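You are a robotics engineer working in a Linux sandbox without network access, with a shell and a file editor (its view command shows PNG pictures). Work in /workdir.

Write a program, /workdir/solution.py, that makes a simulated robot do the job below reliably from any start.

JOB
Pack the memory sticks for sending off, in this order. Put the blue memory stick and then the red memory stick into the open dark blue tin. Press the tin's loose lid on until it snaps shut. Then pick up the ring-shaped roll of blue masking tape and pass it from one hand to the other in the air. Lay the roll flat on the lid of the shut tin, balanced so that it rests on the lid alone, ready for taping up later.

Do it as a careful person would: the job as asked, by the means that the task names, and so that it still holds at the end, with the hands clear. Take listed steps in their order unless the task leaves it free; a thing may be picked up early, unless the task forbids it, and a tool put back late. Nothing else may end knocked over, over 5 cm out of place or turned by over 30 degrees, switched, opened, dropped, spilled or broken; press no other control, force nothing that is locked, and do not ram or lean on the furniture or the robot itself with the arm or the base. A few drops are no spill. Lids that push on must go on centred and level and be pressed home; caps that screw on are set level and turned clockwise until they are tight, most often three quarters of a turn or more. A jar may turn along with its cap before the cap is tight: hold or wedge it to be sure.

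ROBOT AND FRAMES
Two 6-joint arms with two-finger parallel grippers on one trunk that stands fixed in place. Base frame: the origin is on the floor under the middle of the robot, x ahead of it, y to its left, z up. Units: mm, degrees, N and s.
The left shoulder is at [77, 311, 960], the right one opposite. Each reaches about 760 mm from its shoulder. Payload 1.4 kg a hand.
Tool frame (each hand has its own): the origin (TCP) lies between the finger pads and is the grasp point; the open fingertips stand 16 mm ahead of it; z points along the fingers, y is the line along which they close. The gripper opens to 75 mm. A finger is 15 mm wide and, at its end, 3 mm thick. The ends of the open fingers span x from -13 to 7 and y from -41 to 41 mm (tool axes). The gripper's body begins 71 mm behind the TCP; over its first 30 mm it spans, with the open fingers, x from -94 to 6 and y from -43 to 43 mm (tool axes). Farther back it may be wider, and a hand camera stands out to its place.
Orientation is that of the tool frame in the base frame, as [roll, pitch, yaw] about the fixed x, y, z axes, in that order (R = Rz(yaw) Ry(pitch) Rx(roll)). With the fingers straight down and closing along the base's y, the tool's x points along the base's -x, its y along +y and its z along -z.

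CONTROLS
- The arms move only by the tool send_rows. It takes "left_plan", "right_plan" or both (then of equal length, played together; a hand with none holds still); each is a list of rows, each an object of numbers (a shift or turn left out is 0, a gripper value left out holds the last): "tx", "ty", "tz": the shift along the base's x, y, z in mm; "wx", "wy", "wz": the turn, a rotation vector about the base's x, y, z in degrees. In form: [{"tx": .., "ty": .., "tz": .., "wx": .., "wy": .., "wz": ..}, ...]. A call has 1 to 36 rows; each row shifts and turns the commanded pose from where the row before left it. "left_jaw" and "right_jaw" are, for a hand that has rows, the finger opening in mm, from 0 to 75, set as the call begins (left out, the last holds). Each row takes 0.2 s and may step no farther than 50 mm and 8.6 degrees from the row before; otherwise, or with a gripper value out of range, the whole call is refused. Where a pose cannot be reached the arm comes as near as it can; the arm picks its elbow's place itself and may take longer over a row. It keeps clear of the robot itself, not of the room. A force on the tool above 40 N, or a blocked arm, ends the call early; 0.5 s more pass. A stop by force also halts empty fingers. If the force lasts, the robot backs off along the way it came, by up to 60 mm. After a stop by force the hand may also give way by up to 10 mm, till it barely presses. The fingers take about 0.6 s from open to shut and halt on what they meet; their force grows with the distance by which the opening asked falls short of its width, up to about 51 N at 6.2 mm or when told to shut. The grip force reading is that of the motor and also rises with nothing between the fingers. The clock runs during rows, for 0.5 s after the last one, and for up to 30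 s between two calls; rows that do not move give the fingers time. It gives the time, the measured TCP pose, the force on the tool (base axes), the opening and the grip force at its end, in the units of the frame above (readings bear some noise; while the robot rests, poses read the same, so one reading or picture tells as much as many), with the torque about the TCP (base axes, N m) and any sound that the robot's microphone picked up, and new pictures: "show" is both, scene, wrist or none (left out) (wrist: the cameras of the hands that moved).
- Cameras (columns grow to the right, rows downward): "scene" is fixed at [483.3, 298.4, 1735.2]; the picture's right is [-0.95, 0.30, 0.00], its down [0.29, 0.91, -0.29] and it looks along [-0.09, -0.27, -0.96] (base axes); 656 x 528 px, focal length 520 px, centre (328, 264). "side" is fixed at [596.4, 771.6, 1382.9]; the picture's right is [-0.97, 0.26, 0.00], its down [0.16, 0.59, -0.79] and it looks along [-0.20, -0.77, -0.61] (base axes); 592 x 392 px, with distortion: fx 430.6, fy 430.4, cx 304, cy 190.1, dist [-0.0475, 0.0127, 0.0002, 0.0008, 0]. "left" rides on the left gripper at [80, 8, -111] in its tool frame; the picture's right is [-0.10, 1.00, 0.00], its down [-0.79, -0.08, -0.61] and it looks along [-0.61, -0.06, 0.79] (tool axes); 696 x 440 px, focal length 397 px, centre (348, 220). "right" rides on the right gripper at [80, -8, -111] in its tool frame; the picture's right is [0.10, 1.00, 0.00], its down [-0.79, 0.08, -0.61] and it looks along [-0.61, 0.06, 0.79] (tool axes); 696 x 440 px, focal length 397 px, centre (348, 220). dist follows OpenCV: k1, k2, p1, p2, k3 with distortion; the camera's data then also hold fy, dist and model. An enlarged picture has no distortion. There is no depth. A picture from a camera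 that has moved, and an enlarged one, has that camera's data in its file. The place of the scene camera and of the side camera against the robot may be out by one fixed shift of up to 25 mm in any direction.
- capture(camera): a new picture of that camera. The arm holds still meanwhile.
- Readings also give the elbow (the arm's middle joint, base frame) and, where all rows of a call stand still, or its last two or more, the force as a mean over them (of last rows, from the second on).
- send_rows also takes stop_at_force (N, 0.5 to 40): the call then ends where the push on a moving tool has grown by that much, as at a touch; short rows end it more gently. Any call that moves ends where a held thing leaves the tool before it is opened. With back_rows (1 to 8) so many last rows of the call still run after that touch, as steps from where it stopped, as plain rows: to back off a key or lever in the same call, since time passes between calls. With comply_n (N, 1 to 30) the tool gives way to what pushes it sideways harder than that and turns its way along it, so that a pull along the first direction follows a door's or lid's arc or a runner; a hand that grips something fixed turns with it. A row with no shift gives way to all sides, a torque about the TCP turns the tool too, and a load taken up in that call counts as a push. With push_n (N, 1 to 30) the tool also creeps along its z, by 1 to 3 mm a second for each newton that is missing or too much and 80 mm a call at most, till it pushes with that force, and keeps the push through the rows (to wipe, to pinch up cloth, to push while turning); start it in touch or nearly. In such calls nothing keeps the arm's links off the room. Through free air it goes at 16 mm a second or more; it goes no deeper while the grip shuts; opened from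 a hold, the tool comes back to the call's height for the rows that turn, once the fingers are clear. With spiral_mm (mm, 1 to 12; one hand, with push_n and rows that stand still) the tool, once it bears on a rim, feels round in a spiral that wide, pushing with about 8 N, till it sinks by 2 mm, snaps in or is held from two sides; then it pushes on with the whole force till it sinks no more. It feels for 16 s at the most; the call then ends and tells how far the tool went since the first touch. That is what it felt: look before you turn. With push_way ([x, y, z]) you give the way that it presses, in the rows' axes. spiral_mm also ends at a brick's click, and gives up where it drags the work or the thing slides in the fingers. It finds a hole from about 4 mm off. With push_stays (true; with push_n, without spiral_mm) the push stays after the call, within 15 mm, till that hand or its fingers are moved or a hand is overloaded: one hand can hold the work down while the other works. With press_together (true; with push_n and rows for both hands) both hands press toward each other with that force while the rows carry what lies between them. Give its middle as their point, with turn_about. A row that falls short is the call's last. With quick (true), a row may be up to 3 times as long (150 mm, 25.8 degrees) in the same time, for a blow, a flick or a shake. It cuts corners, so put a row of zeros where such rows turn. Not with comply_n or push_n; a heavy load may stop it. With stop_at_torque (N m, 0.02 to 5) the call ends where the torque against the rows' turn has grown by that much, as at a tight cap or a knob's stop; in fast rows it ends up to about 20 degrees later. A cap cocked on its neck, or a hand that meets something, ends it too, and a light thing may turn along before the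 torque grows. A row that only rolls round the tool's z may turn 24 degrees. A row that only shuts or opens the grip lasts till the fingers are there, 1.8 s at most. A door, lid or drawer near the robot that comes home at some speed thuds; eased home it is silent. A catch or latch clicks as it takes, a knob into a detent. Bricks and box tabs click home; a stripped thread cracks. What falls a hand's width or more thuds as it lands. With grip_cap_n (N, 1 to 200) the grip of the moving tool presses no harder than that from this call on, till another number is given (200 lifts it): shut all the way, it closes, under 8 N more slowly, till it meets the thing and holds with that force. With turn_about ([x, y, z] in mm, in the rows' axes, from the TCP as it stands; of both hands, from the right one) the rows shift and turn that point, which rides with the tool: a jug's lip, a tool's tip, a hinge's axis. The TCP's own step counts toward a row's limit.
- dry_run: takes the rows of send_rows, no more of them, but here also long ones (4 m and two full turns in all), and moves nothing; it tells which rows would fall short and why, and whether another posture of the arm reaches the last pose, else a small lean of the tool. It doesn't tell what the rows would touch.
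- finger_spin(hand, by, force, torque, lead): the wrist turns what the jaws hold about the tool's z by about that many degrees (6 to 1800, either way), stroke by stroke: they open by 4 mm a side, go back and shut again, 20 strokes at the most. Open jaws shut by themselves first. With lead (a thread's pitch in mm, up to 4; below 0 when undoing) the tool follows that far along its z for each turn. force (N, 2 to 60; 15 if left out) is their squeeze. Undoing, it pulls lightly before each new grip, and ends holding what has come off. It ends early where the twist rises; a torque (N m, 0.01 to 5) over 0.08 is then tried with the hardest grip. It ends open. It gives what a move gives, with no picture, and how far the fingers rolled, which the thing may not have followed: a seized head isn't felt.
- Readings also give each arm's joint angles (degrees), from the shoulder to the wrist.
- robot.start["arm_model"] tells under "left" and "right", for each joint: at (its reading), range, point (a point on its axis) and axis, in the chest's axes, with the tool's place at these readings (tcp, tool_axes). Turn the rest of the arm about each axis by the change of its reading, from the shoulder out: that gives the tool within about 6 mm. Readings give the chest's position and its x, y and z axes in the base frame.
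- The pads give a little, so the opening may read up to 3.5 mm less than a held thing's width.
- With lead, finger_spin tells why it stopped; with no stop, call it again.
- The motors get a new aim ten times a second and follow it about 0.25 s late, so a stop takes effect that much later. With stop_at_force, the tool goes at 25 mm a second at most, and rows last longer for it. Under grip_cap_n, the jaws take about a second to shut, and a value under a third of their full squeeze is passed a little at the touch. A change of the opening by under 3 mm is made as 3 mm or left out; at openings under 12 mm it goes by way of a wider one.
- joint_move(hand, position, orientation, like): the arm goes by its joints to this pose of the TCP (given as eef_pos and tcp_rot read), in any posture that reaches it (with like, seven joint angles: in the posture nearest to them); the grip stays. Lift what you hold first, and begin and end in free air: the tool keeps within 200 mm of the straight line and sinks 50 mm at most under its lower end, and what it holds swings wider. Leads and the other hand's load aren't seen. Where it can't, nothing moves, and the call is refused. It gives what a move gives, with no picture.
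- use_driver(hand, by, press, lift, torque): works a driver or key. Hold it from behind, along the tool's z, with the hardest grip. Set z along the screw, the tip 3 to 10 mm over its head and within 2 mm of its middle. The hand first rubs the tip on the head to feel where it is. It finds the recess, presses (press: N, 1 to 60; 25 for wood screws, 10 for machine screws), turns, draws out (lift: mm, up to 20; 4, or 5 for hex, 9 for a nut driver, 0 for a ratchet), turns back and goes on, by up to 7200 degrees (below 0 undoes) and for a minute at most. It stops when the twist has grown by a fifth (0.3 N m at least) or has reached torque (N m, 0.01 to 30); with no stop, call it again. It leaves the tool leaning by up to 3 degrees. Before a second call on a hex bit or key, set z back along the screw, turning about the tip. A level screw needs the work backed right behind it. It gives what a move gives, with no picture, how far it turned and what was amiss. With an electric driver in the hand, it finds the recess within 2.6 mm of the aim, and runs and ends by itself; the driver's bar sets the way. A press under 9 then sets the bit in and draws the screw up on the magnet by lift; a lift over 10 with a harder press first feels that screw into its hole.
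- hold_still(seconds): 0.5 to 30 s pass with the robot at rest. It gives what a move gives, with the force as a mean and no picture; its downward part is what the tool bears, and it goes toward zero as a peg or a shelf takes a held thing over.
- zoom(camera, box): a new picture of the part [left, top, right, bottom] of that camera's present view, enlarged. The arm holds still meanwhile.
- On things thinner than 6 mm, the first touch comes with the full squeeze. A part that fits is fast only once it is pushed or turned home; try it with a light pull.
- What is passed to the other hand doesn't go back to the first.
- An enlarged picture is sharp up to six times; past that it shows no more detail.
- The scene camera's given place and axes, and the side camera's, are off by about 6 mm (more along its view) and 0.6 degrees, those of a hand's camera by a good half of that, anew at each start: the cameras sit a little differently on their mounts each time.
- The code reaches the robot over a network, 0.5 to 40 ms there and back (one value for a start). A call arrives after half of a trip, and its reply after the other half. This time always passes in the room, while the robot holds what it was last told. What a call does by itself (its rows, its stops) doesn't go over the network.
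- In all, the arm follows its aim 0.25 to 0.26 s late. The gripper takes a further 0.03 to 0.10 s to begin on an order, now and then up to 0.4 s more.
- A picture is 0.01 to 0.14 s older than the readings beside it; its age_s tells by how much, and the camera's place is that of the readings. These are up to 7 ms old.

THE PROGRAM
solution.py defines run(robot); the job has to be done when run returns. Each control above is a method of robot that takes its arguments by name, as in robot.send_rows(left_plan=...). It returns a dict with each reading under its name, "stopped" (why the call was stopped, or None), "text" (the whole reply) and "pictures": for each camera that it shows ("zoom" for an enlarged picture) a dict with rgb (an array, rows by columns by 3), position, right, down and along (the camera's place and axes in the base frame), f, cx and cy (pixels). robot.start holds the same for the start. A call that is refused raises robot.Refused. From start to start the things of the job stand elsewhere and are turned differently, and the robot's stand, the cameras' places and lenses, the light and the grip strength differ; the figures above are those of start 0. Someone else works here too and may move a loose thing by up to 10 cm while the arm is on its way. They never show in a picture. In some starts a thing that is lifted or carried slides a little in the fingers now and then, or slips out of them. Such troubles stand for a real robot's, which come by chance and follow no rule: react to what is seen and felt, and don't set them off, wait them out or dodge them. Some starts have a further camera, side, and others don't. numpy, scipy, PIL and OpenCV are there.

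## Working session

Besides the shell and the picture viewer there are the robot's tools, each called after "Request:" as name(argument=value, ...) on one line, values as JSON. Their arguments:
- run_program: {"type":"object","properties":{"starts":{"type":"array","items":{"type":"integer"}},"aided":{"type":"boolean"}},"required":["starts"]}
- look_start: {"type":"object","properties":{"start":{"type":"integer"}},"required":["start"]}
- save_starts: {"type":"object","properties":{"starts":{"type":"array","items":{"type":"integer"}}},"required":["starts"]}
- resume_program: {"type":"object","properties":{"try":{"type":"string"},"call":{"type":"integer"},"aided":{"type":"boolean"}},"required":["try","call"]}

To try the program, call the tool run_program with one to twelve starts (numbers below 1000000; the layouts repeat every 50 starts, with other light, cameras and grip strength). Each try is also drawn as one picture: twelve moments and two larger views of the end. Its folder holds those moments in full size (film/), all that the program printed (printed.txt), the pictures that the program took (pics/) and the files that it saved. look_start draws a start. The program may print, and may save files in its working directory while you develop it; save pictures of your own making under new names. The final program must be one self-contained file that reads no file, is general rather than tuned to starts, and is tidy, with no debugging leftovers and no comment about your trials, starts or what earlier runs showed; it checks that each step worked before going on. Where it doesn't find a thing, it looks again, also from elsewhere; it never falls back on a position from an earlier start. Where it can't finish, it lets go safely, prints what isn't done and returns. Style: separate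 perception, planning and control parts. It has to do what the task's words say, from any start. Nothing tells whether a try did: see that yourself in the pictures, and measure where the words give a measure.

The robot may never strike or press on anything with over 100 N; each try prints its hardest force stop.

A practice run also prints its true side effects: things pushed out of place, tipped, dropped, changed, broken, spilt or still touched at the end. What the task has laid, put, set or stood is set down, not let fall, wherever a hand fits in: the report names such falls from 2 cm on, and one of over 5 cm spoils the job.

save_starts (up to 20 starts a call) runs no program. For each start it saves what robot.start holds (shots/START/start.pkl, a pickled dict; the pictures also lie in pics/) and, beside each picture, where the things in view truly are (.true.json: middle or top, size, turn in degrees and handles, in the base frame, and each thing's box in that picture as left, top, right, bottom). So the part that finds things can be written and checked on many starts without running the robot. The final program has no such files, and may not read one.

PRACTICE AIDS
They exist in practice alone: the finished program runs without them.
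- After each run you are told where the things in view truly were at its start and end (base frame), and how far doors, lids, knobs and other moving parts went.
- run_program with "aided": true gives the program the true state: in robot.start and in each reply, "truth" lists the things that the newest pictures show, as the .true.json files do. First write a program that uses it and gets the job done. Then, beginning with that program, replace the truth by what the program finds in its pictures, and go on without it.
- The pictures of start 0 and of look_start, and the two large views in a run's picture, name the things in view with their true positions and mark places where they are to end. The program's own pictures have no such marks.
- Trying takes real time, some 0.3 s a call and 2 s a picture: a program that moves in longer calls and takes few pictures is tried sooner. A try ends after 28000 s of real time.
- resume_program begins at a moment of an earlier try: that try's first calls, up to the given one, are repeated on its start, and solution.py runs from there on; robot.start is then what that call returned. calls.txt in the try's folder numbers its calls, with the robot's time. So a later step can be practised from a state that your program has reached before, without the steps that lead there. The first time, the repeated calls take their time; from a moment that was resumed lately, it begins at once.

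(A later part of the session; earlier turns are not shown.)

```bash
cd /workdir; cat src/p7_job.py
```

```text
# ======================================================================================
# Control: handling things
# ======================================================================================

class Worker:
    """Looks at, picks, places, presses and passes things, and checks each move."""

    OVERSHOOT = 3.0         # by which a hand aims below what it is to touch

    def __init__(self, robot):
        self.world = World(robot.start)
        self.eyes = Eyes(robot, self.world)
        self.planner = Planner(self.world)
        self.arms = {hand: Arm(robot, self.world, hand, self.note_stop) for hand in HANDS}
        self.holding = None             # the transfer under way and where its thing was taken from
        self.least_lean = 10            # of the taker's hand away from the giver's
        self.lid_lead = np.zeros(3)     # makes up for the way the hand yields as the lid meets the rim

    def note_stop(self):
        """A stop resets the commands of both arms to about where they are."""
        for hand, arm in self.arms.items():
            arm.command, arm.astray = self.world.readings[hand], True

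    def park(self, *hands):
        for hand in hands:
            goal = self.planner.parked(hand)
            if length(difference(goal, self.arms[hand].tool)[:3]) > 40:
                self.arms[hand].move(goal, pace=45)

    def take_turn(self, hand):
        self.park(*[other for other in HANDS if other != hand])
        return self.arms[hand]

    def overviews(self):
        """Views of the desk, the handiest first."""
        self.park(*HANDS)
        for camera in self.world.fixed_cameras:
            yield self.eyes.view(camera)
        for hand in HANDS:
            for viewpoint in self.planner.sweep(hand):
                self.take_turn(hand).move(viewpoint)
                yield self.eyes.view(hand)

    def check_hold(self, arm):
        """Fails if the fingers have shut past the width of what they are to hold."""
        load = self.world.load(arm.hand)
        if load and arm.opening < self.holding[0].grip.width - 8:
            self.world.forget(load)
            raise StepFailed(f"the {load} has slipped out of the {arm.hand} hand")

    def look(self, arm):
        """Takes a picture with a hand's camera and measures the hand's load or its fingers."""
        self.check_hold(arm)
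        view, load = self.eyes.view(arm.hand), self.world.load(arm.hand)
        if load:
            view.measure(load, 15)
        else:
            view.measure_fingers()
        return view

    def confirm(self, view, name):
        """Measures a thing, which may have been moved; fails if it isn't anywhere near."""
        if not view.measure(name, 120):
            self.world.forget(name)
            raise StepFailed(f"the {name} is not where it was")
        return view

    def inspect(self, hand, name):
        arm = self.take_turn(hand)
        arm.move(self.planner.viewpoint(hand, name), opening=OPEN)
        return self.confirm(self.look(arm), name)

    def hover(self, arm, tool, opening):
        """Brings a hand just over a pose, and gives its offset from there.

        It always comes by the same way, so that the play in its joints stays the same.
        """
        planner, hand = self.planner, arm.hand
        aside = planner.run_up(hand, tool)
        offset = aside + (0, 0, planner.hover_height(hand, tool, opening))
        arm.move(planner.over(hand, shifted(tool, 2 * aside)), opening=None if self.world.load(hand) else opening)
        arm.move(planner.within_reach(hand, shifted(tool, offset)), pace=12)
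        return offset

    def come_down(self, arm, goal, name, opening, blind=False):
        """Lowers a hand to goal(), which follows from a last look at its load and at a thing, if one is named.

        Unless it may go blind, it stays up and returns False if the thing doesn't show.
        """
        for _ in range(3):
            offset = self.hover(arm, goal(), opening)
            view = self.look(arm)
            if name and not view.measure(name, 12) and not blind:
                return False
            miss = difference(shifted(goal(), offset), arm.tool)
            if length(miss[:2]) < 3.5 and length(miss[3:]) < 3:
                break
        arm.move(raised(goal(), -self.OVERSHOOT), pace=5)
        if arm.tool[2, 3] > goal()[2, 3] + 5:
            raise StepFailed(f"the {arm.hand} hand met something on its way down")
        return True

    def rise(self, arm):
        goal = self.planner.over(arm.hand, arm.tool)
        if goal[2, 3] > arm.tool[2, 3] + 5 and arm.tool[2, 3] < self.world.desk() + 150:
            arm.move(goal, pace=15)

    def draw_back(self, arm):
        """Takes an empty hand out of the roll and away from the other hand."""
        clear = arm.tool @ pose((0, 0, -60))
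        for goal in (clear, shifted(clear, (0, 70 * SIDES[arm.hand], 0))):
            arm.move(self.planner.within_reach(arm.hand, goal), pace=15)
        self.park(arm.hand)

    def grasp(self, arm, name, grip, lean=0):
        """Shuts the fingers on a thing; if they lean against it, they stay wider."""
        arm.set_jaw(0, grip_cap_n=grip.force)
        if not -4.5 < arm.opening - grip.width < 8 + lean / 4:
            arm.set_jaw(grip.opening)
            raise StepFailed(f"the {arm.hand} hand did not get hold of the {name}")

    def pick(self, plan):
        world, arm, name, grip = self.world, self.arms[plan.hand], plan.name, plan.grip
        origin = world.frame(name)
        if not self.come_down(arm, lambda: world.frame(name) @ grip.tool, name, grip.opening):
            raise StepFailed(f"the {name} is not under the hand")
        self.grasp(arm, name, grip)
        held = inverse(arm.tool) @ world.frame(name)
        held[1, 3] = inverse(grip.tool)[1, 3]       # the fingers have centred it
        world.put(name, arm.tool @ held, arm.hand, LOOSE)
        self.holding = plan, origin
        self.rise(arm)
        self.look(arm)

    def aim(self, plan):
        """Looks past a held thing at its bearer, and gives the transfer to the best goal there."""
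        world, planner, arm, name = self.world, self.planner, self.arms[plan.hand], plan.name
        arm.move(planner.beside(plan.hand, name, planner.end_of(plan)))
        view = self.confirm(self.look(arm), plan.bearer)
        for stick in STICKS:
            if name in STICKS and world.bearer(stick) == "tin":
                world.loosen(stick, NUDGED)
                view.measure(stick, 30)
        plan = planner.complete([planner.as_held(plan)], planner.layout(), plan.bearer, GOALS[name], planner.TIGHT, -1)
        if plan is None:
            raise StepFailed(f"the {name} cannot be put in its place as it is held")
        return plan

    def lower(self, plan, blind=False):
        in_sight = "tin" if plan.name in STICKS and plan.bearer == "tin" else None      # a larger load hides its bearer
        return self.come_down(self.arms[plan.hand], lambda: self.planner.end_of(plan), in_sight,
                              release_opening(plan.name, plan.grip), blind)

    def bring(self, plan):
        """Lowers a held thing onto its bearer, and gives the transfer as it was done."""
        for last_try in (False, False, True):
            plan = plan if plan.bearer == "desk" else self.aim(plan)
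            if self.lower(plan, blind=last_try):
                break
        return plan

    def release(self, plan):
        world, arm = self.world, self.arms[plan.hand]
        landed, level = world.frame(plan.name), (world.frame(plan.bearer) @ plan.goal)[2, 3]
        arm.set_jaw(release_opening(plan.name, plan.grip))
        world.put(plan.name, flat_pose(*landed[:2, 3], level, yaw_of(landed)), plan.bearer,
                  LOOSE if plan.bearer == "shut tin" else NUDGED)
        self.rise(arm)

    def set_on(self, plan):
        """Sets the lid on the tin's rim. It hides the tin by then, so the last look is from just beside."""
        planner, arm = self.planner, self.arms[plan.hand]
        self.hover(arm, planner.just_beside(arm.hand, planner.end_of(plan)), plan.grip.opening)
        if not self.look(arm).measure("tin", 12):
            self.aim(plan)
        self.lower(plan)

    def press(self, plan):
        """Sets the lid down till it lies as aimed, and presses harder and harder; tells if it was heard to snap."""
        world, arm = self.world, self.arms[plan.hand]
        for tolerance in (1.5, 1.8, 2.2):
            self.set_on(replace(plan, goal=shifted(plan.goal, self.lid_lead)))
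            self.eyes.view(arm.hand).measure("lid", 15)
            miss = (inverse(world.frame("tin")) @ world.frame("lid") - plan.goal)[:3, 3] * (1, 1, 0)
            self.lid_lead = np.clip(self.lid_lead - 0.5 * miss, -4, 4)
            as_aimed = length(miss) < tolerance
            for force in (6, 12, 17, 21) if as_aimed else ():
                if "snap" in arm.sounds or not arm.push_down(force):
                    break
            arm.push_down(1)
            if "snap" in arm.sounds:
                return True
            world.loosen("tin", NUDGED)
            world.loosen("lid", SLIPPED / 3)
            self.rise(arm)
            if as_aimed:
                break
        return False

    def press_on(self, plan):
        """Presses the lid on, still holding it; where it won't snap, the aim is varied a little."""
        self.arms[plan.hand].sounds, self.lid_lead = "", np.zeros(3)
        for offset in ((0, 0), (0, 0), (2, 0), (-2, 0), (0, 2), (0, -2)):
            plan = self.aim(plan)
            if self.press(replace(plan, goal=shifted(plan.goal, (*offset, 0)))):
                return plan
        raise StepFailed("the lid did not snap")

    def take_over(self, taker, plan, lean):
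        """Closes the taker's fingers on the wall of the roll that the giver holds out."""
        def goal(way):
            return self.world.frame("roll") @ self.planner.taking(plan, lean) @ pose((0, 0, -way))

        for way in (55, 32, 32):
            taker.move(self.planner.within_reach(taker.hand, goal(way)), pace=25, opening=plan.then.grip.opening)
            if not self.look(taker).measure("roll", 30):
                raise StepFailed("the roll is not to be seen from the other hand")
        taker.move(goal(0), pace=7)
        self.grasp(taker, "roll", plan.then.grip, lean)

    def hand_over(self, plan):
        """Passes the roll in the air, the same face up: the giver lets go only when the taker has hold of it."""
        world, planner = self.world, self.planner
        giver, taker = self.arms[plan.hand], self.arms[plan.then.hand]
        giving, lean = planner.meeting(plan, self.least_lean)
        giver.move(giving)
        self.look(giver)
        waiting = world.frame("roll") @ planner.taking(plan, lean) @ pose((0, 0, -55))
        taker.move(planner.within_reach(taker.hand, shifted(waiting, (0, 60 * SIDES[taker.hand], 0))))
        try:
            self.take_over(taker, plan, lean)
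        except StepFailed:
            self.least_lean = min(self.least_lean + 4, 20)
            raise
        giver.set_jaw(60)
        world.put("roll", taker.tool @ inverse(plan.then.grip.tool), taker.hand, 2 * LOOSE)
        self.holding, planner.taker = (plan.then, self.holding[1]), taker.hand
        self.draw_back(giver)
        self.look(taker)

    def put_down(self, arm):
        """Sets a hand's load on a free spot or, if that fails, on whatever is below it."""
        world, load = self.world, self.world.load(arm.hand)
        try:
            self.rise(arm)
            self.look(arm)
            self.release(self.bring(self.planner.set_aside(*self.holding)))
        except StepFailed:
            arm.send(arm.path_to(raised(arm.tool, -arm.headroom()), 8), stop_at_force=12)
            arm.set_jaw(OPEN)
            world.forget(load)
            raise

    def free_hands(self):
        """After a failure: draws the empty hands back, and then sets down what is still held."""
        for arm in sorted(self.arms.values(), key=lambda arm: bool(self.world.load(arm.hand))):
            self.check_hold(arm)
            if self.world.load(arm.hand):
                self.put_down(arm)
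            elif length(difference(*map(self.world.tool, HANDS))[:3]) < 200:
                self.draw_back(arm)
            self.rise(arm)
            self.park(arm.hand)


# ======================================================================================
# The job
# ======================================================================================

class Job:
    """Takes the steps in their order, and takes a step anew from what is then seen if it fails."""

    STEPS = {"blue stick": "putting the blue memory stick into the tin",
             "red stick": "putting the red memory stick into the tin",
             "lid": "pressing the lid shut",
             "roll": "passing the roll over and laying it on the lid"}

    def __init__(self, robot):
        self.worker = Worker(robot)
        self.world, self.planner = self.worker.world, self.worker.planner
        self.done = set()
        self.last_hand = None

    def to_do(self):
        self.done -= {name for name in self.done if self.world.bearer(name) == "desk"}
        return [name for name in self.STEPS if name not in self.done]

    def perches(self, name):
        """Places (pose, bearer) above the desk where a thing may have come to lie once things have been moved."""
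        world, bearer, places = self.world, BEARERS.get(name), []
        if bearer in world.anchors:
            places.append((raised(world.frame(bearer), GOALS[name][0][2, 3]), bearer))
        if name in STICKS and "lid" in world.anchors:
            places.append((raised(world.frame("lid"), SHAPES["lid"].size[2]), "desk"))
        return places if self.last_hand else []

    def locate(self, needed):
        """Seeks whatever has been lost track of, from one view after another till the needed things are found."""
        world, eyes = self.world, self.worker.eyes
        names = ("shut tin", "roll") if "lid" in self.done else ("roll", "lid", "tin", *STICKS)
        for view in self.worker.overviews():
            for name in names:
                if name not in world.anchors:
                    eyes.find(name, view, self.perches(name))
            if all(name in world.anchors for name in needed):
                self.planner.is_free = eyes.free_desk(next(self.worker.overviews()))
                return
        raise StepFailed("not found: " + ", ".join(name for name in needed if name not in world.anchors))

    def check(self, name):
        """Looks whether a thing lies in or on its bearer as it should; if not, it counts as lying about."""
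        world, worker = self.world, self.worker
        view = worker.inspect(self.planner.nearest_hand(name), "tin" if name in STICKS else name)
        if name == "roll":
            view.measure("shut tin")
        elif name in STICKS and not view.measure(name, 30):
            world.forget(name)
            self.locate([name])
        frame = world.on_bearer(name)
        x, y, z = carry(frame, SHAPES[name].body).T
        inside = outside_by(x, y, 88, 53, 9.5).max() < 3 and z.max() < 17
        balanced = length(frame[:2, 3]) < 8 and tilt_of(frame) < 5
        if world.bearer(name) == "desk" or not (name in STICKS and inside or name == "roll" and balanced):
            world.put(name, world.frame(name), "desk", LOOSE)
            raise StepFailed(f"the {name} does not sit as it should")
        self.done.add(name)

    def carry_out(self, plan):
        world, worker = self.world, self.worker
        worker.pick(plan)
        if plan.then:
            worker.hand_over(plan)
            plan = plan.then
        self.last_hand = plan.hand
        if plan.name == "lid" and plan.bearer == "tin":
            plan = worker.press_on(plan)
            self.done.add("lid")
            worker.release(plan)
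            lid = world.frame("lid")
            world.forget("tin")
            world.put("shut tin", flat_pose(*lid[:2, 3], world.desk(), yaw_of(lid)), "desk", ROUGH)
        else:
            worker.release(worker.bring(plan))

    def advance(self):
        """Does what is due next."""
        world, worker, names = self.world, self.worker, self.to_do()
        needed = [names[0], BEARERS[names[0]]]
        if any(name not in world.anchors for name in needed):
            self.locate(needed)
        elif self.last_hand is None:
            self.last_hand = self.planner.nearest_hand("tin")
            worker.inspect(self.last_hand, "tin")
        elif world.bearer(names[0]) != "desk":
            self.check(names[0])
        else:
            plan = self.planner.next_transfer(names)
            if plan is None:
                world.forget(names[0])
                raise StepFailed(f"no way was found to move the {names[0]}")
            planned_at = world.frame(plan.name)
            worker.inspect(plan.hand, plan.name)
            if length(difference(world.frame(plan.name), planned_at)) < 12:
                self.carry_out(plan)

    @staticmethod
    def attempt(action, *arguments):
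        try:
            action(*arguments)
        except (StepFailed, np.linalg.LinAlgError) as trouble:
            print(f"Trouble: {trouble}.")
            return False
        return True

    def run(self):
        failures = 0
        for _ in range(80):
            if not self.to_do() or failures > 10:
                break
            if not self.attempt(self.advance):
                failures += 1
                any(self.attempt(self.worker.free_hands) for _ in range(3))
        for hand in HANDS:
            self.attempt(self.worker.park, hand)
        for name in self.to_do():
            print(f"Not done: {self.STEPS[name]}.")


def run(robot):
    Job(robot).run()
```

```bash
cd /workdir; cat src/p5_plan.py
```

```text
# ======================================================================================
# Planning: grips and goals
# ======================================================================================

CARRY_HEIGHT = 45.0         # of the lowest part of a hand or its load over the desk, on the way
SIDES = {"left": 1, "right": -1}        # each hand takes the roll's wall on its own side


@dataclass
class Grip:
    tool: np.ndarray        # in the thing's frame
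    width: float            # of what lies between the fingers
    opening: float          # before they shut
    force: float
    cost: float
    pitch: float
    hands: tuple = HANDS
    rough: bool = False     # good only for moving the thing across the desk


@dataclass
class Transfer:
    """A hand takes a thing and brings it to goal, a pose in the bearer's frame, or hands it on to another."""
    name: str
    hand: str
    grip: Grip
    bearer: str
    goal: np.ndarray
    merit: float = 0.0
    then: "Transfer" = None


def touching(point, heading, pitch):
    """The tool with the lowest edge of its fingertips at point's height."""
    tool = tool_pose(point + turn((0, 0, heading)) @ (5 * np.sin(np.radians(pitch)), 0, 0), heading, pitch)
    return raised(tool, point[2] - carry(tool, finger_end(1, 0))[:, 2].min())


def make_grips():
    def grip(point, heading, pitch, width, opening, cost=0.0, force=20.0, **more):
        return Grip(touching(point, heading, pitch), width, opening, force, cost + abs(pitch - 15) / 10, pitch, **more)

    product, pitches = itertools.product, (-10, 0, 10, 17, 24, 30, 36)
    # The high grips are for a stick that lies on or against the lid.
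    stick = [grip((0, 0, z), heading, pitch, 56, opening, (72 - opening) / 2 + 2 * z)
             for heading, pitch, (opening, z) in product((90, -90), pitches, ((72, 0), (64, 0), (72, 5)))]
    stick += [grip((6, 0, 0), heading, pitch, 18, 40, 5) for heading, pitch in product((0, 180), pitches)]
    lid = [grip((x, 0, 0), heading, pitch, 61, opening, abs(x) / 8 + (OPEN - opening) / 2, force=35, rough=pitch > 24)
           for x, heading, pitch, opening in product((0, -20, 20), (0, 180), pitches, (OPEN, 68))]
    tin = [grip((x, 0, 7), heading, pitch, 60, OPEN, abs(x) / 8)
           for x, heading, pitch in product((0, -20, 20), (0, 180), pitches)]
    # The fingers widen on one side only: the tips are set off so that the pads bear evenly on the curved wall.
    roll = [grip(turn((0, 0, heading)) @ (0.35 * (pitch - 25), 47 * SIDES[hand], 7), heading, pitch, 18, 46,
                 force=35, hands=(hand,))
            for heading, hand, pitch in product(range(0, 360, 15), HANDS, (5, 12, 20, 28, 35))]
    return {"blue stick": stick, "red stick": stick, "lid": lid, "tin": tin, "shut tin": tin, "roll": roll}


GRIPS = make_grips()
BEARERS = {"blue stick": "tin", "red stick": "tin", "lid": "tin", "roll": "shut tin"}      # in the job's order
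GOALS = {   # where each thing belongs, in its bearer's frame; the sticks lie side by side
    **{name: [flat_pose(0, y, TIN_FLOOR, yaw) for y in (-12, 12) for yaw in (0, 180)] for name in STICKS},
    "lid": [flat_pose(0, 0, 18, yaw) for yaw in (0, 180)],
    "roll": [flat_pose(0, 0, 20, yaw) for yaw in range(0, 360, 15)],
}


def release_opening(name, grip):
    """Inside the tin there is little room to open the fingers."""
    return grip.width + 7 if name in STICKS else grip.opening


@functools.lru_cache(None)
def gripper_points(opening):
    """Points all over the gripper and its camera, in the tool frame."""
    blocks = [share * part[:, None] + (1 - share) * part for part in (*gripper_parts(opening), CAMERA_BOX)
              for share in (0.12, 0.25, 0.38, 0.5)]
    return np.unique(np.vstack([block.reshape(-1, 3) for block in blocks]).round(), axis=0)


def bulk(world, hand, opening):
    """Points of a hand and its load, in the tool frame."""
    load = world.load(hand)
    parts = [carry(world.on_bearer(load), SHAPES[load].body)] if load else []
    return np.vstack([gripper_points(round(opening)), *parts])


def clearance(points, layout):
    """The least distance from points to the things of a layout; below 0 if they reach into one."""
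    least = 99.0
    points = points[points[:, 2] < points[:, 2].min() + 70]
    for name, frame in layout.items():
        shape = SHAPES[name]
        x, y, z = carry(inverse(frame), points).T
        aside, above = outside_by(x, y, *shape.size[:2], shape.radius), z - shape.size[2]
        if shape.wall:
            aside = np.maximum(aside, -aside - shape.wall)
        apart = np.where(np.minimum(aside, above) > 0, np.hypot(aside, above), np.maximum(aside, above))
        least = min(least, apart.min())
    return least


def without(layout, *names):
    return {name: frame for name, frame in layout.items() if name not in names}


# ======================================================================================
# Planning: what to move where
# ======================================================================================

class Planner:
    """Chooses hands, grips and places. A layout gives the poses of the things that are not in a hand."""

    TIGHT, EASY, AMPLE = 2.0, 7.0, 12.0         # slack of the joints
    WRISTS_APART = 155.0                        # the robot keeps its wrists from coming much nearer

    def __init__(self, world):
        self.world = world
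        self.is_free = lambda points: np.ones(len(points), bool)
        self.taker = None                       # the hand that the roll has been passed to

    def layout(self):
        world = self.world
        return {name: world.frame(name) for name in world.anchors
                if not any(world.moves_with(name, hand) for hand in HANDS)}

    def ease(self, hand, tool):
        """The slack that an arm has at a pose and on the way down to it."""
        slack = self.world.slack(hand, tool)
        return slack if slack < 0 else min(slack, self.world.slack(hand, raised(tool, 30)))

    def holds(self, name, layout, hands=HANDS):
        """The ways to take a thing, as transfers without a goal, best first."""
        found, others = [], without(layout, name)
        for hand, grip in itertools.product(hands, GRIPS[name]):
            tool = layout[name] @ grip.tool
            ease = self.ease(hand, tool) if hand in grip.hands else 0
            if ease >= self.TIGHT:
                points = carry(tool, gripper_points(grip.opening))
                room = clearance(points, others)
                if room > 1.5:
                    clutter = 1 - self.is_free(points[points[:, 2] < points[:, 2].min() + 25]).mean()
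                    merit = min(ease, 16) / 2 + min(room, 8) - grip.cost - 10 * clutter
                    found.append(Transfer(name, hand, grip, None, None, merit))
        return sorted(found, key=lambda hold: -hold.merit)

    def complete(self, holds, layout, bearer, goals, margin, least_room=1):
        """The best transfer that begins with one of these holds and ends at one of the goals, or None."""
        base, best = layout[bearer] if bearer in layout else self.world.frame(bearer), None
        holds = [hold for hold in holds if bearer == "desk" or not hold.grip.rough]
        for hold, goal in itertools.product(holds, goals):
            if best and hold.merit + 13 <= best.merit:
                break
            tool = base @ goal @ hold.grip.tool
            ease = self.ease(hold.hand, tool)
            if ease >= margin:
                others = without(layout, *[name for name in layout if self.world.moves_with(name, hold.name)])
                inside = STICKS if hold.name not in STICKS and bearer != "desk" else ()
                room = min(clearance(carry(tool, gripper_points(release_opening(hold.name, hold.grip))), others),
                           clearance(carry(base @ goal, SHAPES[hold.name].body), without(others, bearer, *inside)))
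                twist = abs(self.world.joints_for(hold.hand, tool)[5])
                merit = hold.merit + min(ease, 16) / 2 + min(room, 5) - twist / 60
                if room > least_room and (best is None or merit > best.merit):
                    best = replace(hold, bearer=bearer, goal=goal, merit=merit)
        return best

    def passing(self, layout, margin):
        """The best way for one hand to take up the roll and for the other to lay it down, or None.

        Hands that differ in pitch have more room side by side.
        """
        options = []
        for giver, taker in (HANDS, HANDS[::-1]):
            takes = self.holds("roll", layout, [giver])
            grips = {grip.pitch: grip for grip in GRIPS["roll"] if takes and taker in grip.hands}
            lays = [self.complete([Transfer("roll", taker, grip, None, None, -grip.cost)], layout,
                                  BEARERS["roll"], GOALS["roll"], margin) for grip in grips.values()]
            for take, lay in itertools.product(takes, filter(None, lays)):
                merit = take.merit + lay.merit + abs(take.grip.pitch - lay.grip.pitch) / 4
                options.append(replace(take, then=lay, merit=merit))
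        return max(options, key=lambda option: option.merit, default=None)

    def in_turn(self, names, layout, margin):
        """The first of the transfers that bring these things where they belong, or None if any fails."""
        layout, plans = dict(layout), []
        for name in names:
            if name == "roll" and "tin" in layout:
                layout = {**without(layout, "tin", "lid", *STICKS), "shut tin": layout["tin"]}
            if name == "roll" and not self.taker:
                plans.append(self.passing(layout, margin))
            else:
                holds = self.holds(name, layout, [self.taker] if name == "roll" else HANDS)
                plans.append(self.complete(holds, layout, BEARERS[name], GOALS[name], margin))
            if plans[-1] is None:
                return None
            layout[name] = layout[BEARERS[name]] @ (plans[-1].then or plans[-1]).goal
        return plans[0]

    def spots(self, name, near):
        """Free places for a thing in the desk's frame, those first that differ least from a pose."""
        world, shape = self.world, SHAPES[name]
        others = {other: frame for other, frame in self.layout().items() if not world.moves_with(other, name)}
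        outline = rounded_solid(shape.size[0] + 30, shape.size[1] + 30, shape.radius + 15,
                                [(inset, 0) for inset in (0, 10, 20)], 6)
        shifts, turns = range(-200, 201, 20), range(-80, 81, 20) if shape.period else range(-180, 180, 45)
        for x, y, yaw in sorted(itertools.product(shifts, shifts, turns),
                                key=lambda move: np.hypot(*move[:2]) / 50 + abs(move[2]) / 35):
            spot = flat_pose(near[0, 3] + x, near[1, 3] + y, 0, yaw_of(near) + yaw)
            points = carry(world.frame("desk") @ spot, outline)
            if self.is_free(points).mean() > 0.98 and clearance(points, others) > 3:
                yield spot

    def make_room(self, moved, names):
        """A transfer of one thing across the desk after which all of these things can be dealt with, or None."""
        world, layout = self.world, self.layout()
        holds = self.holds(moved, layout, [self.taker] if moved == "roll" and self.taker else HANDS)[:20]
        for spot in itertools.islice(self.spots(moved, layout[moved]), 600 if holds else 0):
            move = world.frame("desk") @ spot @ inverse(layout[moved])
            after = {name: move @ frame if world.moves_with(name, moved) else frame for name, frame in layout.items()}
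            plan = self.complete(holds, layout, "desk", [spot], self.EASY)
            if plan and self.in_turn(names, after, self.AMPLE):
                return plan
        return None

    def next_transfer(self, names):
        """What to move next so as to get these things where they belong, or None."""
        layout, first = self.layout(), names[:1]
        names = first + [name for name in names[1:] if name in layout and self.holds(name, without(layout, "tin"))]
        plan = (self.in_turn(names, layout, self.EASY) or self.make_room(BEARERS[names[0]], names)
                or self.in_turn(first, layout, self.TIGHT))
        for moved in sorted(layout, key=lambda name: (name != BEARERS[names[0]], name != names[0])):
            plan = plan or self.make_room(moved, first)
        return plan

    def as_held(self, plan):
        """A transfer with its grip as it has turned out; a stick that has rolled a little will fall flat by itself."""
        held = self.world.on_bearer(plan.name)
        if plan.name in STICKS:
            held[:3, :3] = plan.grip.tool[:3, :3].T
        return replace(plan, grip=replace(plan.grip, tool=inverse(held)))

    def end_of(self, plan):
        """The tool's pose at the end of a transfer under way."""
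        return self.world.frame(plan.bearer) @ plan.goal @ self.as_held(plan).grip.tool

    @staticmethod
    def facing_ahead(grip):
        """The turn of the roll that makes a hand on its wall point straight ahead."""
        return pose(rotation=turn((0, 0, np.degrees(np.arctan2(*grip.tool[:2, 1])))))

    def taking(self, plan, lean):
        """The taker's grip in the roll's frame: across from the giver, and leaning away from it."""
        grip, side = plan.then.grip, SIDES[plan.then.hand]
        pivot = pose((0, 47 * side, 16))
        deeper = 1 + grip.pitch / 12        # the roll settles out of slanting fingers as the giver lets go
        leaned = pivot @ pose((0, 0, -deeper), turn((-side * lean, 0, 0))) @ inverse(pivot)
        return inverse(self.facing_ahead(self.as_held(plan).grip)) @ leaned @ self.facing_ahead(grip) @ grip.tool

    def meeting(self, plan, least_lean):
        """Where the giver holds the roll out, level and low between the arms, and how far the taker leans."""
        world, hands, giving = self.world, (plan.hand, plan.then.hand), self.as_held(plan).grip
        middle = np.mean([arm.base for arm in world.kinematics.values()], axis=0) + (0, 0, world.desk() + CARRY_HEIGHT)
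        for ahead, lean in itertools.product(range(420, 299, -20), least_lean + np.arange(0, 16, 3)):
            ring = pose(middle + (ahead, 0, 0)) @ self.facing_ahead(giving)
            tools = ring @ giving.tool, ring @ self.taking(plan, lean)
            if min(map(world.slack, hands, tools)) > self.EASY:
                if length(np.subtract(*map(world.wrist_as_read, hands, tools))) > self.WRISTS_APART:
                    return tools[0], lean
        raise StepFailed("no place was found to pass the roll")

    def set_aside(self, plan, near):
        """A transfer of a held thing to a free place on the desk."""
        for spot in self.spots(plan.name, near):
            aside = self.complete([self.as_held(plan)], self.layout(), "desk", [spot], self.EASY)
            if aside:
                return aside
        raise StepFailed(f"no place was found for the {plan.name}")

    # Poses on the way

    def parked(self, hand):
        base = self.world.kinematics[hand].base
        offset = np.array([180, 160 * np.sign(base[1]), self.world.desk() + 195])
        return tool_pose(base + offset, np.degrees(np.arctan2(offset[1], offset[0])), 0)

    def sweep(self, hand):
        """Poses from which a hand's camera overlooks its half of the desk."""
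        base = self.world.kinematics[hand].base
        return [tool_pose(np.array([base[0] + 270, base[1] * share, self.world.desk() + 180]), 0, -10)
                for share in (0.95, 0.3)]

    def within_reach(self, hand, tool):
        """A pose in free air, leaned and shifted as little as will let the arm get there."""
        inward = (self.world.kinematics[hand].base - tool[:3, 3]) * (1, 1, 0)
        inward /= length(inward)
        for lean, shift in sorted(itertools.product(range(-16, 17, 4), range(-40, 41, 10)),
                                  key=lambda change: abs(change[0]) + abs(change[1]) / 2):
            changed = nudged(tool, np.r_[shift * inward, lean * np.cross((0, 0, 1), inward)])
            if self.world.slack(hand, changed) > 1:
                return changed
        return tool

    def viewpoint(self, hand, name):
        """The steepest easy pose from which an empty hand has a good look at a thing."""
        over = carry(self.world.frame(name), (0, 0, SHAPES[name].size[2])) + (0, 0, CARRY_HEIGHT + 10)
        way = over - self.world.kinematics[hand].base
        heading = np.degrees(np.arctan2(way[1], way[0]))
        tools = [touching(over - 35 * turn((0, 0, heading))[:, 0], heading, pitch) for pitch in range(0, 41, 5)]
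        return self.within_reach(hand, max(tools, key=lambda tool: min(self.ease(hand, tool), self.AMPLE)))

    def nearest_hand(self, name):
        place = self.world.frame(name)[:2, 3]
        return min(HANDS, key=lambda hand: length(place - self.world.kinematics[hand].base[:2]))

    def over(self, hand, tool):
        """The tool raised to where the hand and its load pass over everything."""
        points = carry(tool, bulk(self.world, hand, OPEN))
        tops = [carry(frame, SHAPES[name].body)[:, 2].max() for name, frame in self.layout().items()]
        floor = max([self.world.desk() + CARRY_HEIGHT] + [top + 20 for top in tops])
        height = max(floor - points[:, 2].min(), self.hover_height(hand, tool, OPEN) + 5)
        return self.within_reach(hand, raised(tool, height))

    def hover_height(self, hand, tool, opening):
        """How far over a pose the hand and its load have room to settle."""
        points, layout = carry(tool, bulk(self.world, hand, opening)), self.layout()
        return next((height for height in range(14, 60, 3) if clearance(points + (0, 0, height), layout) > 12), 60)

    def run_up(self, hand, tool):
        """A small level offset from which every joint that matters comes to a pose without turning back."""
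        outward = (tool[:3, 3] - self.world.kinematics[hand].base) * (1, 1, 0)
        return (3 * np.cross((0, 0, SIDES[hand]), outward) - 4 * outward) / length(outward)

    def just_beside(self, hand, tool):
        """A pose near the lid's goal, in much the same posture, from over which half of the tin shows."""
        world, across = self.world, tool[:3, 1] * (1, 1, 0)
        tools = [shifted(tool, side * across + 12 * np.cross((0, 0, 1), across)) for side in (30, -30)]
        return min((near for near in tools if min(self.ease(hand, near), world.slack(hand, tool)) > self.TIGHT),
                   key=lambda near: length(world.joints_for(hand, near) - world.joints_for(hand, tool)),
                   default=max(tools, key=lambda near: self.ease(hand, near)))

    def beside(self, hand, name, tool):
        """A pose near the tool's goal from which the camera looks past the load at what will bear it."""
        tool = self.over(hand, tool)
        across = tool[:3, 1] * (1, 1, 0)
        back = np.cross((0, 0, 1), across)
        offset = self.world.on_bearer(name)[1, 3]
        sides = [np.sign(offset)] if abs(offset) > 20 else [1, -1]
        shifts = [(offset + 85 * side) * across + way * back for side in sides for way in (45, 75)]
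        if name in STICKS:
            shifts = [35 * back + (0, 0, 10)]
        shift = max(shifts, key=lambda shift: min(self.world.slack(hand, shifted(tool, shift)), self.AMPLE))
        views = (self.within_reach(hand, shifted(tool, share * shift)) for share in (1, 0.8, 0.6, 0.4))
        return next((view for view in views if self.world.slack(hand, view) > 0), tool)
```

```bash
cd /workdir; cat src/p6_arm.py src/p3_world.py
```

```text
# ======================================================================================
# Control: one arm
# ======================================================================================

class Arm:
    """Brings a hand to true poses, making up for the readings' errors and the joints' friction."""

    FRICTION = np.array([0.21, 0.7, 0.35, 0.27, 0.3, 0.27])     # degrees by which a joint trails
    STIFFNESS = np.radians([80, 80, 80, 10, 10, 10])            # N m for each degree

    def __init__(self, robot, world, hand, on_stop):
        self.robot, self.world, self.hand, self.on_stop = robot, world, hand, on_stop
        self.kinematics = world.kinematics[hand]
        self.command = world.readings[hand]     # where the tool would be read without friction
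        self.astray = False                     # whether that is known only roughly
        self.sounds = ""                        # all that was heard since this was last emptied
        self.reply = None

    @property
    def tool(self):
        return self.world.tool(self.hand)

    @property
    def opening(self):
        return self.world.openings[self.hand]

    def send(self, commands, opening=None, **options):
        """Plays a list of commanded poses, and tells whether it got to the end."""
        steps = []
        for command in commands:
            way = difference(command, self.command)
            for left in range(int(max(length(way[:3]) / 48, length(way[3:]) / 8.3)) + 1, 0, -1):
                steps.append(np.round(difference(command, self.command) / left, 1))
                self.command = nudged(self.command, steps[-1])
        for first in range(0, len(steps), 36):
            rows = [dict(zip(("tx", "ty", "tz", "wx", "wy", "wz"), step.tolist())) for step in steps[first:first + 36]]
            if opening is not None:
                options[f"{self.hand}_jaw"] = float(opening)
            try:
                self.reply = self.robot.send_rows(**{f"{self.hand}_plan": rows}, **options)
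            except self.robot.Refused as refusal:
                self.on_stop()
                raise StepFailed(f"a move was refused: {refusal}") from refusal
            self.world.note(self.reply)
            self.sounds += str(self.reply.get("heard", ""))
            if self.reply["stopped"] or "out of reach" in self.reply["text"]:
                self.on_stop()
                return False
        return True

    def settle_command(self):
        """Makes the command exact again by a tiny move to it as an absolute pose; only for free air."""
        orientation = Rotation.from_matrix(self.command[:3, :3]).as_euler("xyz", degrees=True)
        try:
            self.reply = self.robot.joint_move(hand=self.hand, like=list(self.reply[f"{self.hand}_joint angles"]),
                                               position=self.command[:3, 3].tolist(), orientation=orientation.tolist())
        except self.robot.Refused:
            return
        self.world.note(self.reply)
        self.astray = False
        if self.reply["stopped"]:
            self.on_stop()

    def headroom(self):
        """The height of the lowest part of the hand or its load over the desk."""
        return carry(self.tool, bulk(self.world, self.hand, self.opening))[:, 2].min() - self.world.desk()

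    def joints_for(self, goal):
        joints = self.world.joints_for(self.hand, goal)
        if joints is None or self.kinematics.room(joints) < 0:
            raise StepFailed(f"the {self.hand} arm cannot reach {np.round(goal[:3, 3])}")
        return joints

    def path_to(self, goal, pace):
        """Commands that lead the joints evenly to a true pose, each ahead by its friction."""
        now, forward = self.world.joints[self.hand], self.kinematics.forward
        way = self.joints_for(goal) - now
        lead = np.sign(way) * self.FRICTION * (np.abs(way) > 0.25 * self.FRICTION)
        samples = [forward(now + part * way) for part in np.linspace(0, 1, 11)]
        steps = np.array([difference(after, before) for before, after in zip(samples, samples[1:])])
        count = 15 * max(np.linalg.norm(steps[:, :3], axis=1).max() / pace,
                         np.linalg.norm(steps[:, 3:], axis=1).max() / 8)
        parts = np.linspace(0, 1, int(count) + 3)
        parts = parts * parts * (3 - 2 * parts)
        points, errors = bulk(self.world, self.hand, self.opening), self.world.joint_errors(self.hand)
        lowest = np.array([carry(forward(now + errors + part * way), points)[:, 2].min() for part in parts])
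        commands = []
        for part, dip in zip(parts, (1 - parts) * lowest[0] + parts * lowest[-1] - lowest):
            command = forward(now + lead + part * way)
            lifted = raised(command, max(dip, 0))
            commands.append(lifted if self.kinematics.slack(lifted) > 0 else command)
        return commands

    def move(self, goal, pace=35, opening=None):
        if not self.send(self.path_to(goal, pace), opening):
            raise StepFailed(f"the {self.hand} arm was stopped: {self.reply['stopped'] or 'out of reach'}")
        if self.astray and self.headroom() > CARRY_HEIGHT - 10:
            self.settle_command()

    def push_down(self, force):
        """Winds the joints up so that the fingertips, which must be in touch, push straight down."""
        joints, forward = self.world.joints[self.hand], self.kinematics.forward
        true = joints + self.world.joint_errors(self.hand)
        rises = np.array([(forward(true + 0.1 * unit) - forward(true))[2] @ (*TIP, 1) for unit in np.eye(6)])
        lead = -force * rises / np.radians(0.1) / 1000 / self.STIFFNESS
        return self.send([forward(joints + lead + np.clip(lead, -self.FRICTION, self.FRICTION))] * 2)

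    def set_jaw(self, opening, **options):
        self.send([self.command] * 4, opening, **options)


# ======================================================================================
# Perception: measuring things exactly
# ======================================================================================

# Spreads of a thing's pose (x, y, z and the turns about them).
ROUGH = np.array([40, 40, 0.1, 0.1, 0.1, 30])       # flat, but otherwise hardly known
NUDGED = np.array([2, 2, 0, 0, 0, 2.5])             # it may have been touched
LOOSE = np.array([2, 2, 2, 3, 3, 3])                # between the fingers, or not surely flat
SLIPPED = np.array([6, 0.5, 6, 2, 12, 2])           # it may have slid between the fingers


@dataclass
class Fit:
    """A thing's pose in a camera's frame, and what its lines in the picture tell about that pose."""
    view: np.ndarray
    information: np.ndarray
    gradient: np.ndarray
    count: int              # points of its lines that were found where they belong
    support: float          # their share of those that should show


def thing_lines(picture, name, view):
    shape = SHAPES[name]
    lines = [(*picture.line_in_view(line, view), line.kind, line.colour or shape.colour, line.spread)
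             for line in shape.lines]
    if shape.outline:
        lines.append((*picture.silhouette(shape.body, view), "border", shape.colour, 0.15))
    return lines


def finger_lines(picture, opening, view):
    lines = []
    for side in (-1, 1):
        points, across = picture.silhouette(finger_end(side, opening), view, 2.0)
        lines.append((points[points[:, 2] > -2], across[points[:, 2] > -2], "border", "black", 0.05))
    return lines


def weigh_matches(picture, view, matches, scale):
    """Robust normal equations for a nudge of view; each line may lie a little off as a whole."""
    information, gradient, count = np.zeros((6, 6)), np.zeros(6), 0
    for points, across, targets, spread in matches:
        seen = carry(view, points)
        misses = ((targets - picture.project(seen)) * across).sum(1)
        zoom = picture.focal[0] / seen[:, 2:]
        push = zoom * np.c_[across, -(across * seen[:, :2]).sum(1) / seen[:, 2]]
        slopes = np.c_[push, np.radians(np.cross(seen - view[:3, 3], push)), np.ones(len(seen))]
        weights = 1 / (1 + (misses / scale) ** 2) ** 2 / max(1, len(seen) / 40) / (0.3 + spread) ** 2
        normal, pull = slopes.T @ (weights[:, None] * slopes), slopes.T @ (weights * misses)
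        firmness = normal[6, 6] + 1 / ((spread * zoom.mean()) ** 2 + 0.15 ** 2)
        information += normal[:6, :6] - np.outer(normal[:6, 6], normal[:6, 6]) / firmness
        gradient += pull[:6] - normal[:6, 6] * pull[6] / firmness
        count += int((np.abs(misses - pull[6] / firmness) < 1 + spread * zoom.mean()).sum())
    return information, gradient, count


def fit_lines(picture, lines_at, hidden, start, expected, covariance, reach):
    """Moves a model from start till its lines lie on those in the picture."""
    view, firmness = start, np.linalg.inv(covariance + 1e-4 * np.eye(6))
    for reach in np.geomspace(max(reach, 3), 2.5, 5):
        matches, due = [], 0
        for points, across, kind, colour, spread in lines_at(view):
            pixels = picture.project(carry(view, points))
            shown = picture.shows(pixels, hidden)
            if shown.sum() >= 5:
                targets, found = picture.seek(pixels[shown], across[shown], reach, kind, colour)
                due += shown.sum()
                if found.any():
                    matches.append((points[shown][found], across[shown][found], targets[found], spread))
        for scale in reach * np.array([1, 0.7, 0.5, 0.4]):
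            information, gradient, _ = weigh_matches(picture, view, matches, scale)
            view = nudged(view, np.linalg.solve(information + firmness,
                                                gradient + firmness @ difference(expected, view)))
    information, gradient, count = weigh_matches(picture, view, matches, 1.0)
    return Fit(view, information, gradient, count, count / max(due, 1))


class World:
    """A Kalman filter over where the things lie and how far the arms' readings and the cameras are out."""

    JOINTS = np.array([1.0, 1.5, 2.5, 3.0, 1.5, 2.5])       # error of the joint readings
    DRIFT = np.array([0.12, 0.12, 0.15, 0.4, 0.3, 0.4])     # its change from one posture to another
    WOBBLE = np.array([1.4, 1.4, 1.4, 0.4, 0.4, 0.4])       # error of the tool that changes as it moves
    HAND_MOUNT = np.array([4, 4, 4, 0.4, 0.4, 0.4])         # error of a camera's given place
    FIXED_MOUNT = np.array([18, 18, 18, 0.7, 0.7, 0.7])
    STAND_FRONT, STAND_TOP = 168.0, 885.0                   # the robot keeps its hands off its own stand

    def __init__(self, start):
        chest = np.array(start["chest position"])
        self.kinematics = {hand: Kinematics(start["arm_model"][hand], chest) for hand in HANDS}
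        self.fixed_cameras = [camera for camera in ("scene", "side") if camera in start["pictures"]]
        spreads = {"desk": [5.0], **{name: ROUGH for name in SHAPES}}
        spreads.update({(camera, "mount"): self.FIXED_MOUNT for camera in self.fixed_cameras})
        for hand in HANDS:
            spreads.update({(hand, "joints"): self.JOINTS, (hand, "wobble"): self.WOBBLE,
                            (hand, "mount"): self.HAND_MOUNT})
        ends = np.cumsum([len(spread) for spread in spreads.values()])
        self.part = {key: slice(end - len(spreads[key]), end) for key, end in zip(spreads, ends)}
        self.state = np.zeros(ends[-1])
        self.covariance = np.diag(np.concatenate(list(spreads.values())) ** 2)
        self.anchors = {}       # for each thing: what bears it (the desk, a hand, the tin) and its pose there
        self.readings, self.joints, self.openings, self.elbows = {}, {}, {}, {}
        self.note(start)
        self.measured_at = dict(self.joints)
        self.mounts = {camera: Picture(start["pictures"][camera]).pose for camera in (*HANDS, *self.fixed_cameras)}
        for hand in HANDS:
            self.mounts[hand] = inverse(self.readings[hand]) @ self.mounts[hand]
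            self._bound_errors(hand)

    def _bound_errors(self, hand):
        """The joints' errors largely cancel at the fingertips, which lie within millimetres of their reading."""
        arm = self.kinematics[hand]
        joints = arm.joints_for(tool_pose(arm.base + (420, 0, NOMINAL_DESK_Z), 0, 15))
        near = Fit(arm.forward(joints), np.diag([1, 1, 1, 0, 0, 0]) / 4.0 ** 2, np.zeros(6), 0, 1.0)
        self.absorb(lambda state: arm.forward(joints + self.joint_errors(hand, state)), near)

    def note(self, reply):
        for hand in HANDS:
            rotation = Rotation.from_euler("xyz", reply[f"{hand}_tcp_rot"], degrees=True).as_matrix()
            self.joints[hand] = np.array(reply[f"{hand}_joint angles"])[Kinematics.MOVING]
            self.note_reading(hand, pose(reply[f"{hand}_eef_pos"], rotation))
            self.openings[hand] = reply[f"{hand}_opening"]
            self.elbows[hand] = np.array(reply[f"{hand}_elbow"])

    def note_reading(self, hand, reading):
        self.readings[hand] = reading
        joints = self.kinematics[hand].joints_for(reading)
        if joints is not None:
            self.joints[hand] = joints

    def _value(self, key, state=None):
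        return (self.state if state is None else state)[self.part[key]]

    def desk(self, state=None):
        return NOMINAL_DESK_Z + self._value("desk", state)[0]

    def joint_errors(self, hand, state=None):
        return self._value((hand, "joints"), state)

    def tool(self, hand, state=None):
        frame = self.kinematics[hand].forward(self.joints[hand] + self.joint_errors(hand, state))
        return nudged(frame, self._value((hand, "wobble"), state))

    def joints_for(self, hand, tool):
        """The joint readings at which the tool truly has this pose; None if it is too far away."""
        joints = self.kinematics[hand].joints_for(nudged(tool, -self._value((hand, "wobble"))))
        return None if joints is None else joints - self.joint_errors(hand)

    def slack(self, hand, tool):
        """The room that an arm has at a pose: to its joints' limits, and behind its camera."""
        joints = self.joints_for(hand, tool)
        if joints is None:
            return -99.0
        x, _, z = carry(tool, CAMERA_BOX).T
        return min(self.kinematics[hand].room(joints), np.maximum(x - self.STAND_FRONT, z - self.STAND_TOP).min() / 2)

    def wrist_as_read(self, hand, tool):
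        """Where the robot takes a wrist to be when the tool truly has this pose."""
        arm = self.kinematics[hand]
        return carry(arm.forward(self.joints_for(hand, tool)), arm.wrist)

    def mount(self, camera, state=None):
        return nudged(self.mounts[camera], self._value((camera, "mount"), state))

    def camera(self, camera, state=None):
        mount = self.mount(camera, state)
        return self.tool(camera, state) @ mount if camera in HANDS else mount

    def frame(self, name, state=None):
        """The pose of the desk's top, of a hand or of a thing."""
        if name == "desk":
            return pose((0, 0, self.desk(state)))
        if name in HANDS:
            return self.tool(name, state)
        if name not in self.anchors:
            raise StepFailed(f"the {name} has been lost track of")
        return self.frame(self.bearer(name), state) @ self.on_bearer(name, state)

    def bearer(self, name):
        return self.anchors[name][0] if name in self.anchors else None

    def on_bearer(self, name, state=None):
        return nudged(self.anchors[name][1], self._value(name, state))

    def moves_with(self, name, other):
        return name == other or name in self.anchors and self.moves_with(self.bearer(name), other)

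    def load(self, hand):
        return next((name for name in self.anchors if self.bearer(name) == hand), None)

    def put(self, name, frame, bearer, spread):
        """Begins anew with a thing at this pose."""
        self.anchors[name] = bearer, inverse(self.frame(bearer)) @ frame
        part = self.part[name]
        self.state[part] = self.covariance[part, :] = self.covariance[:, part] = 0
        self.loosen(name, spread)

    def forget(self, name):
        for other in [other for other in self.anchors if self.bearer(other) == name]:
            self.forget(other)
        self.anchors.pop(name, None)

    def loosen(self, key, spread):
        self.covariance[self.part[key], self.part[key]] += np.diag(np.square(spread))

    def allow_for_motion(self):
        """What was learned about an arm fades as its posture changes."""
        for hand in HANDS:
            way = np.abs(self.joints[hand] - self.measured_at[hand]).max()
            if way > 0.2:
                kept, part = 0.93 * np.exp(-way / 25), self.part[hand, "wobble"]
                self.state[part] *= kept
                self.covariance[part, :] *= kept
                self.covariance[:, part] *= kept
                self.loosen((hand, "wobble"), self.WOBBLE * np.sqrt(1 - kept ** 2))
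                self.loosen((hand, "joints"), self.DRIFT * np.sqrt(min(way, 90) / 60))
                self.measured_at[hand] = self.joints[hand]

    def view_of(self, name, camera):
        return lambda state: inverse(self.camera(camera, state)) @ self.frame(name, state)

    @staticmethod
    def _slopes(view_at, state):
        view = view_at(state)
        return np.array([difference(view_at(state + 0.01 * unit), view) / 0.01 for unit in np.eye(len(state))]).T

    def expect(self, view_at):
        """The pose that view_at gives for the present state, and its covariance."""
        slopes = self._slopes(view_at, self.state)
        return view_at(self.state), slopes @ self.covariance @ slopes.T

    @staticmethod
    def surprise(fit, view, covariance):
        """By how many standard deviations a fit departs from an expected pose."""
        information = fit.information + 1e-4 * np.eye(6)
        pull = fit.gradient - fit.information @ difference(view, fit.view)
        return np.sqrt(abs(pull @ np.linalg.solve(information + information @ covariance @ information, pull)))

    def absorb(self, view_at, fit):
        state = self.state
        for _ in range(2):
            slopes = self._slopes(view_at, state)
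            miss = difference(view_at(state), fit.view) + slopes @ (self.state - state)
            spread = self.covariance @ slopes.T
            gain = spread @ np.linalg.inv(np.eye(6) + fit.information @ slopes @ spread)
            state = self.state + gain @ (fit.gradient - fit.information @ miss)
        covariance = self.covariance - gain @ fit.information @ spread.T
        self.state, self.covariance = state, (covariance + covariance.T) / 2
```

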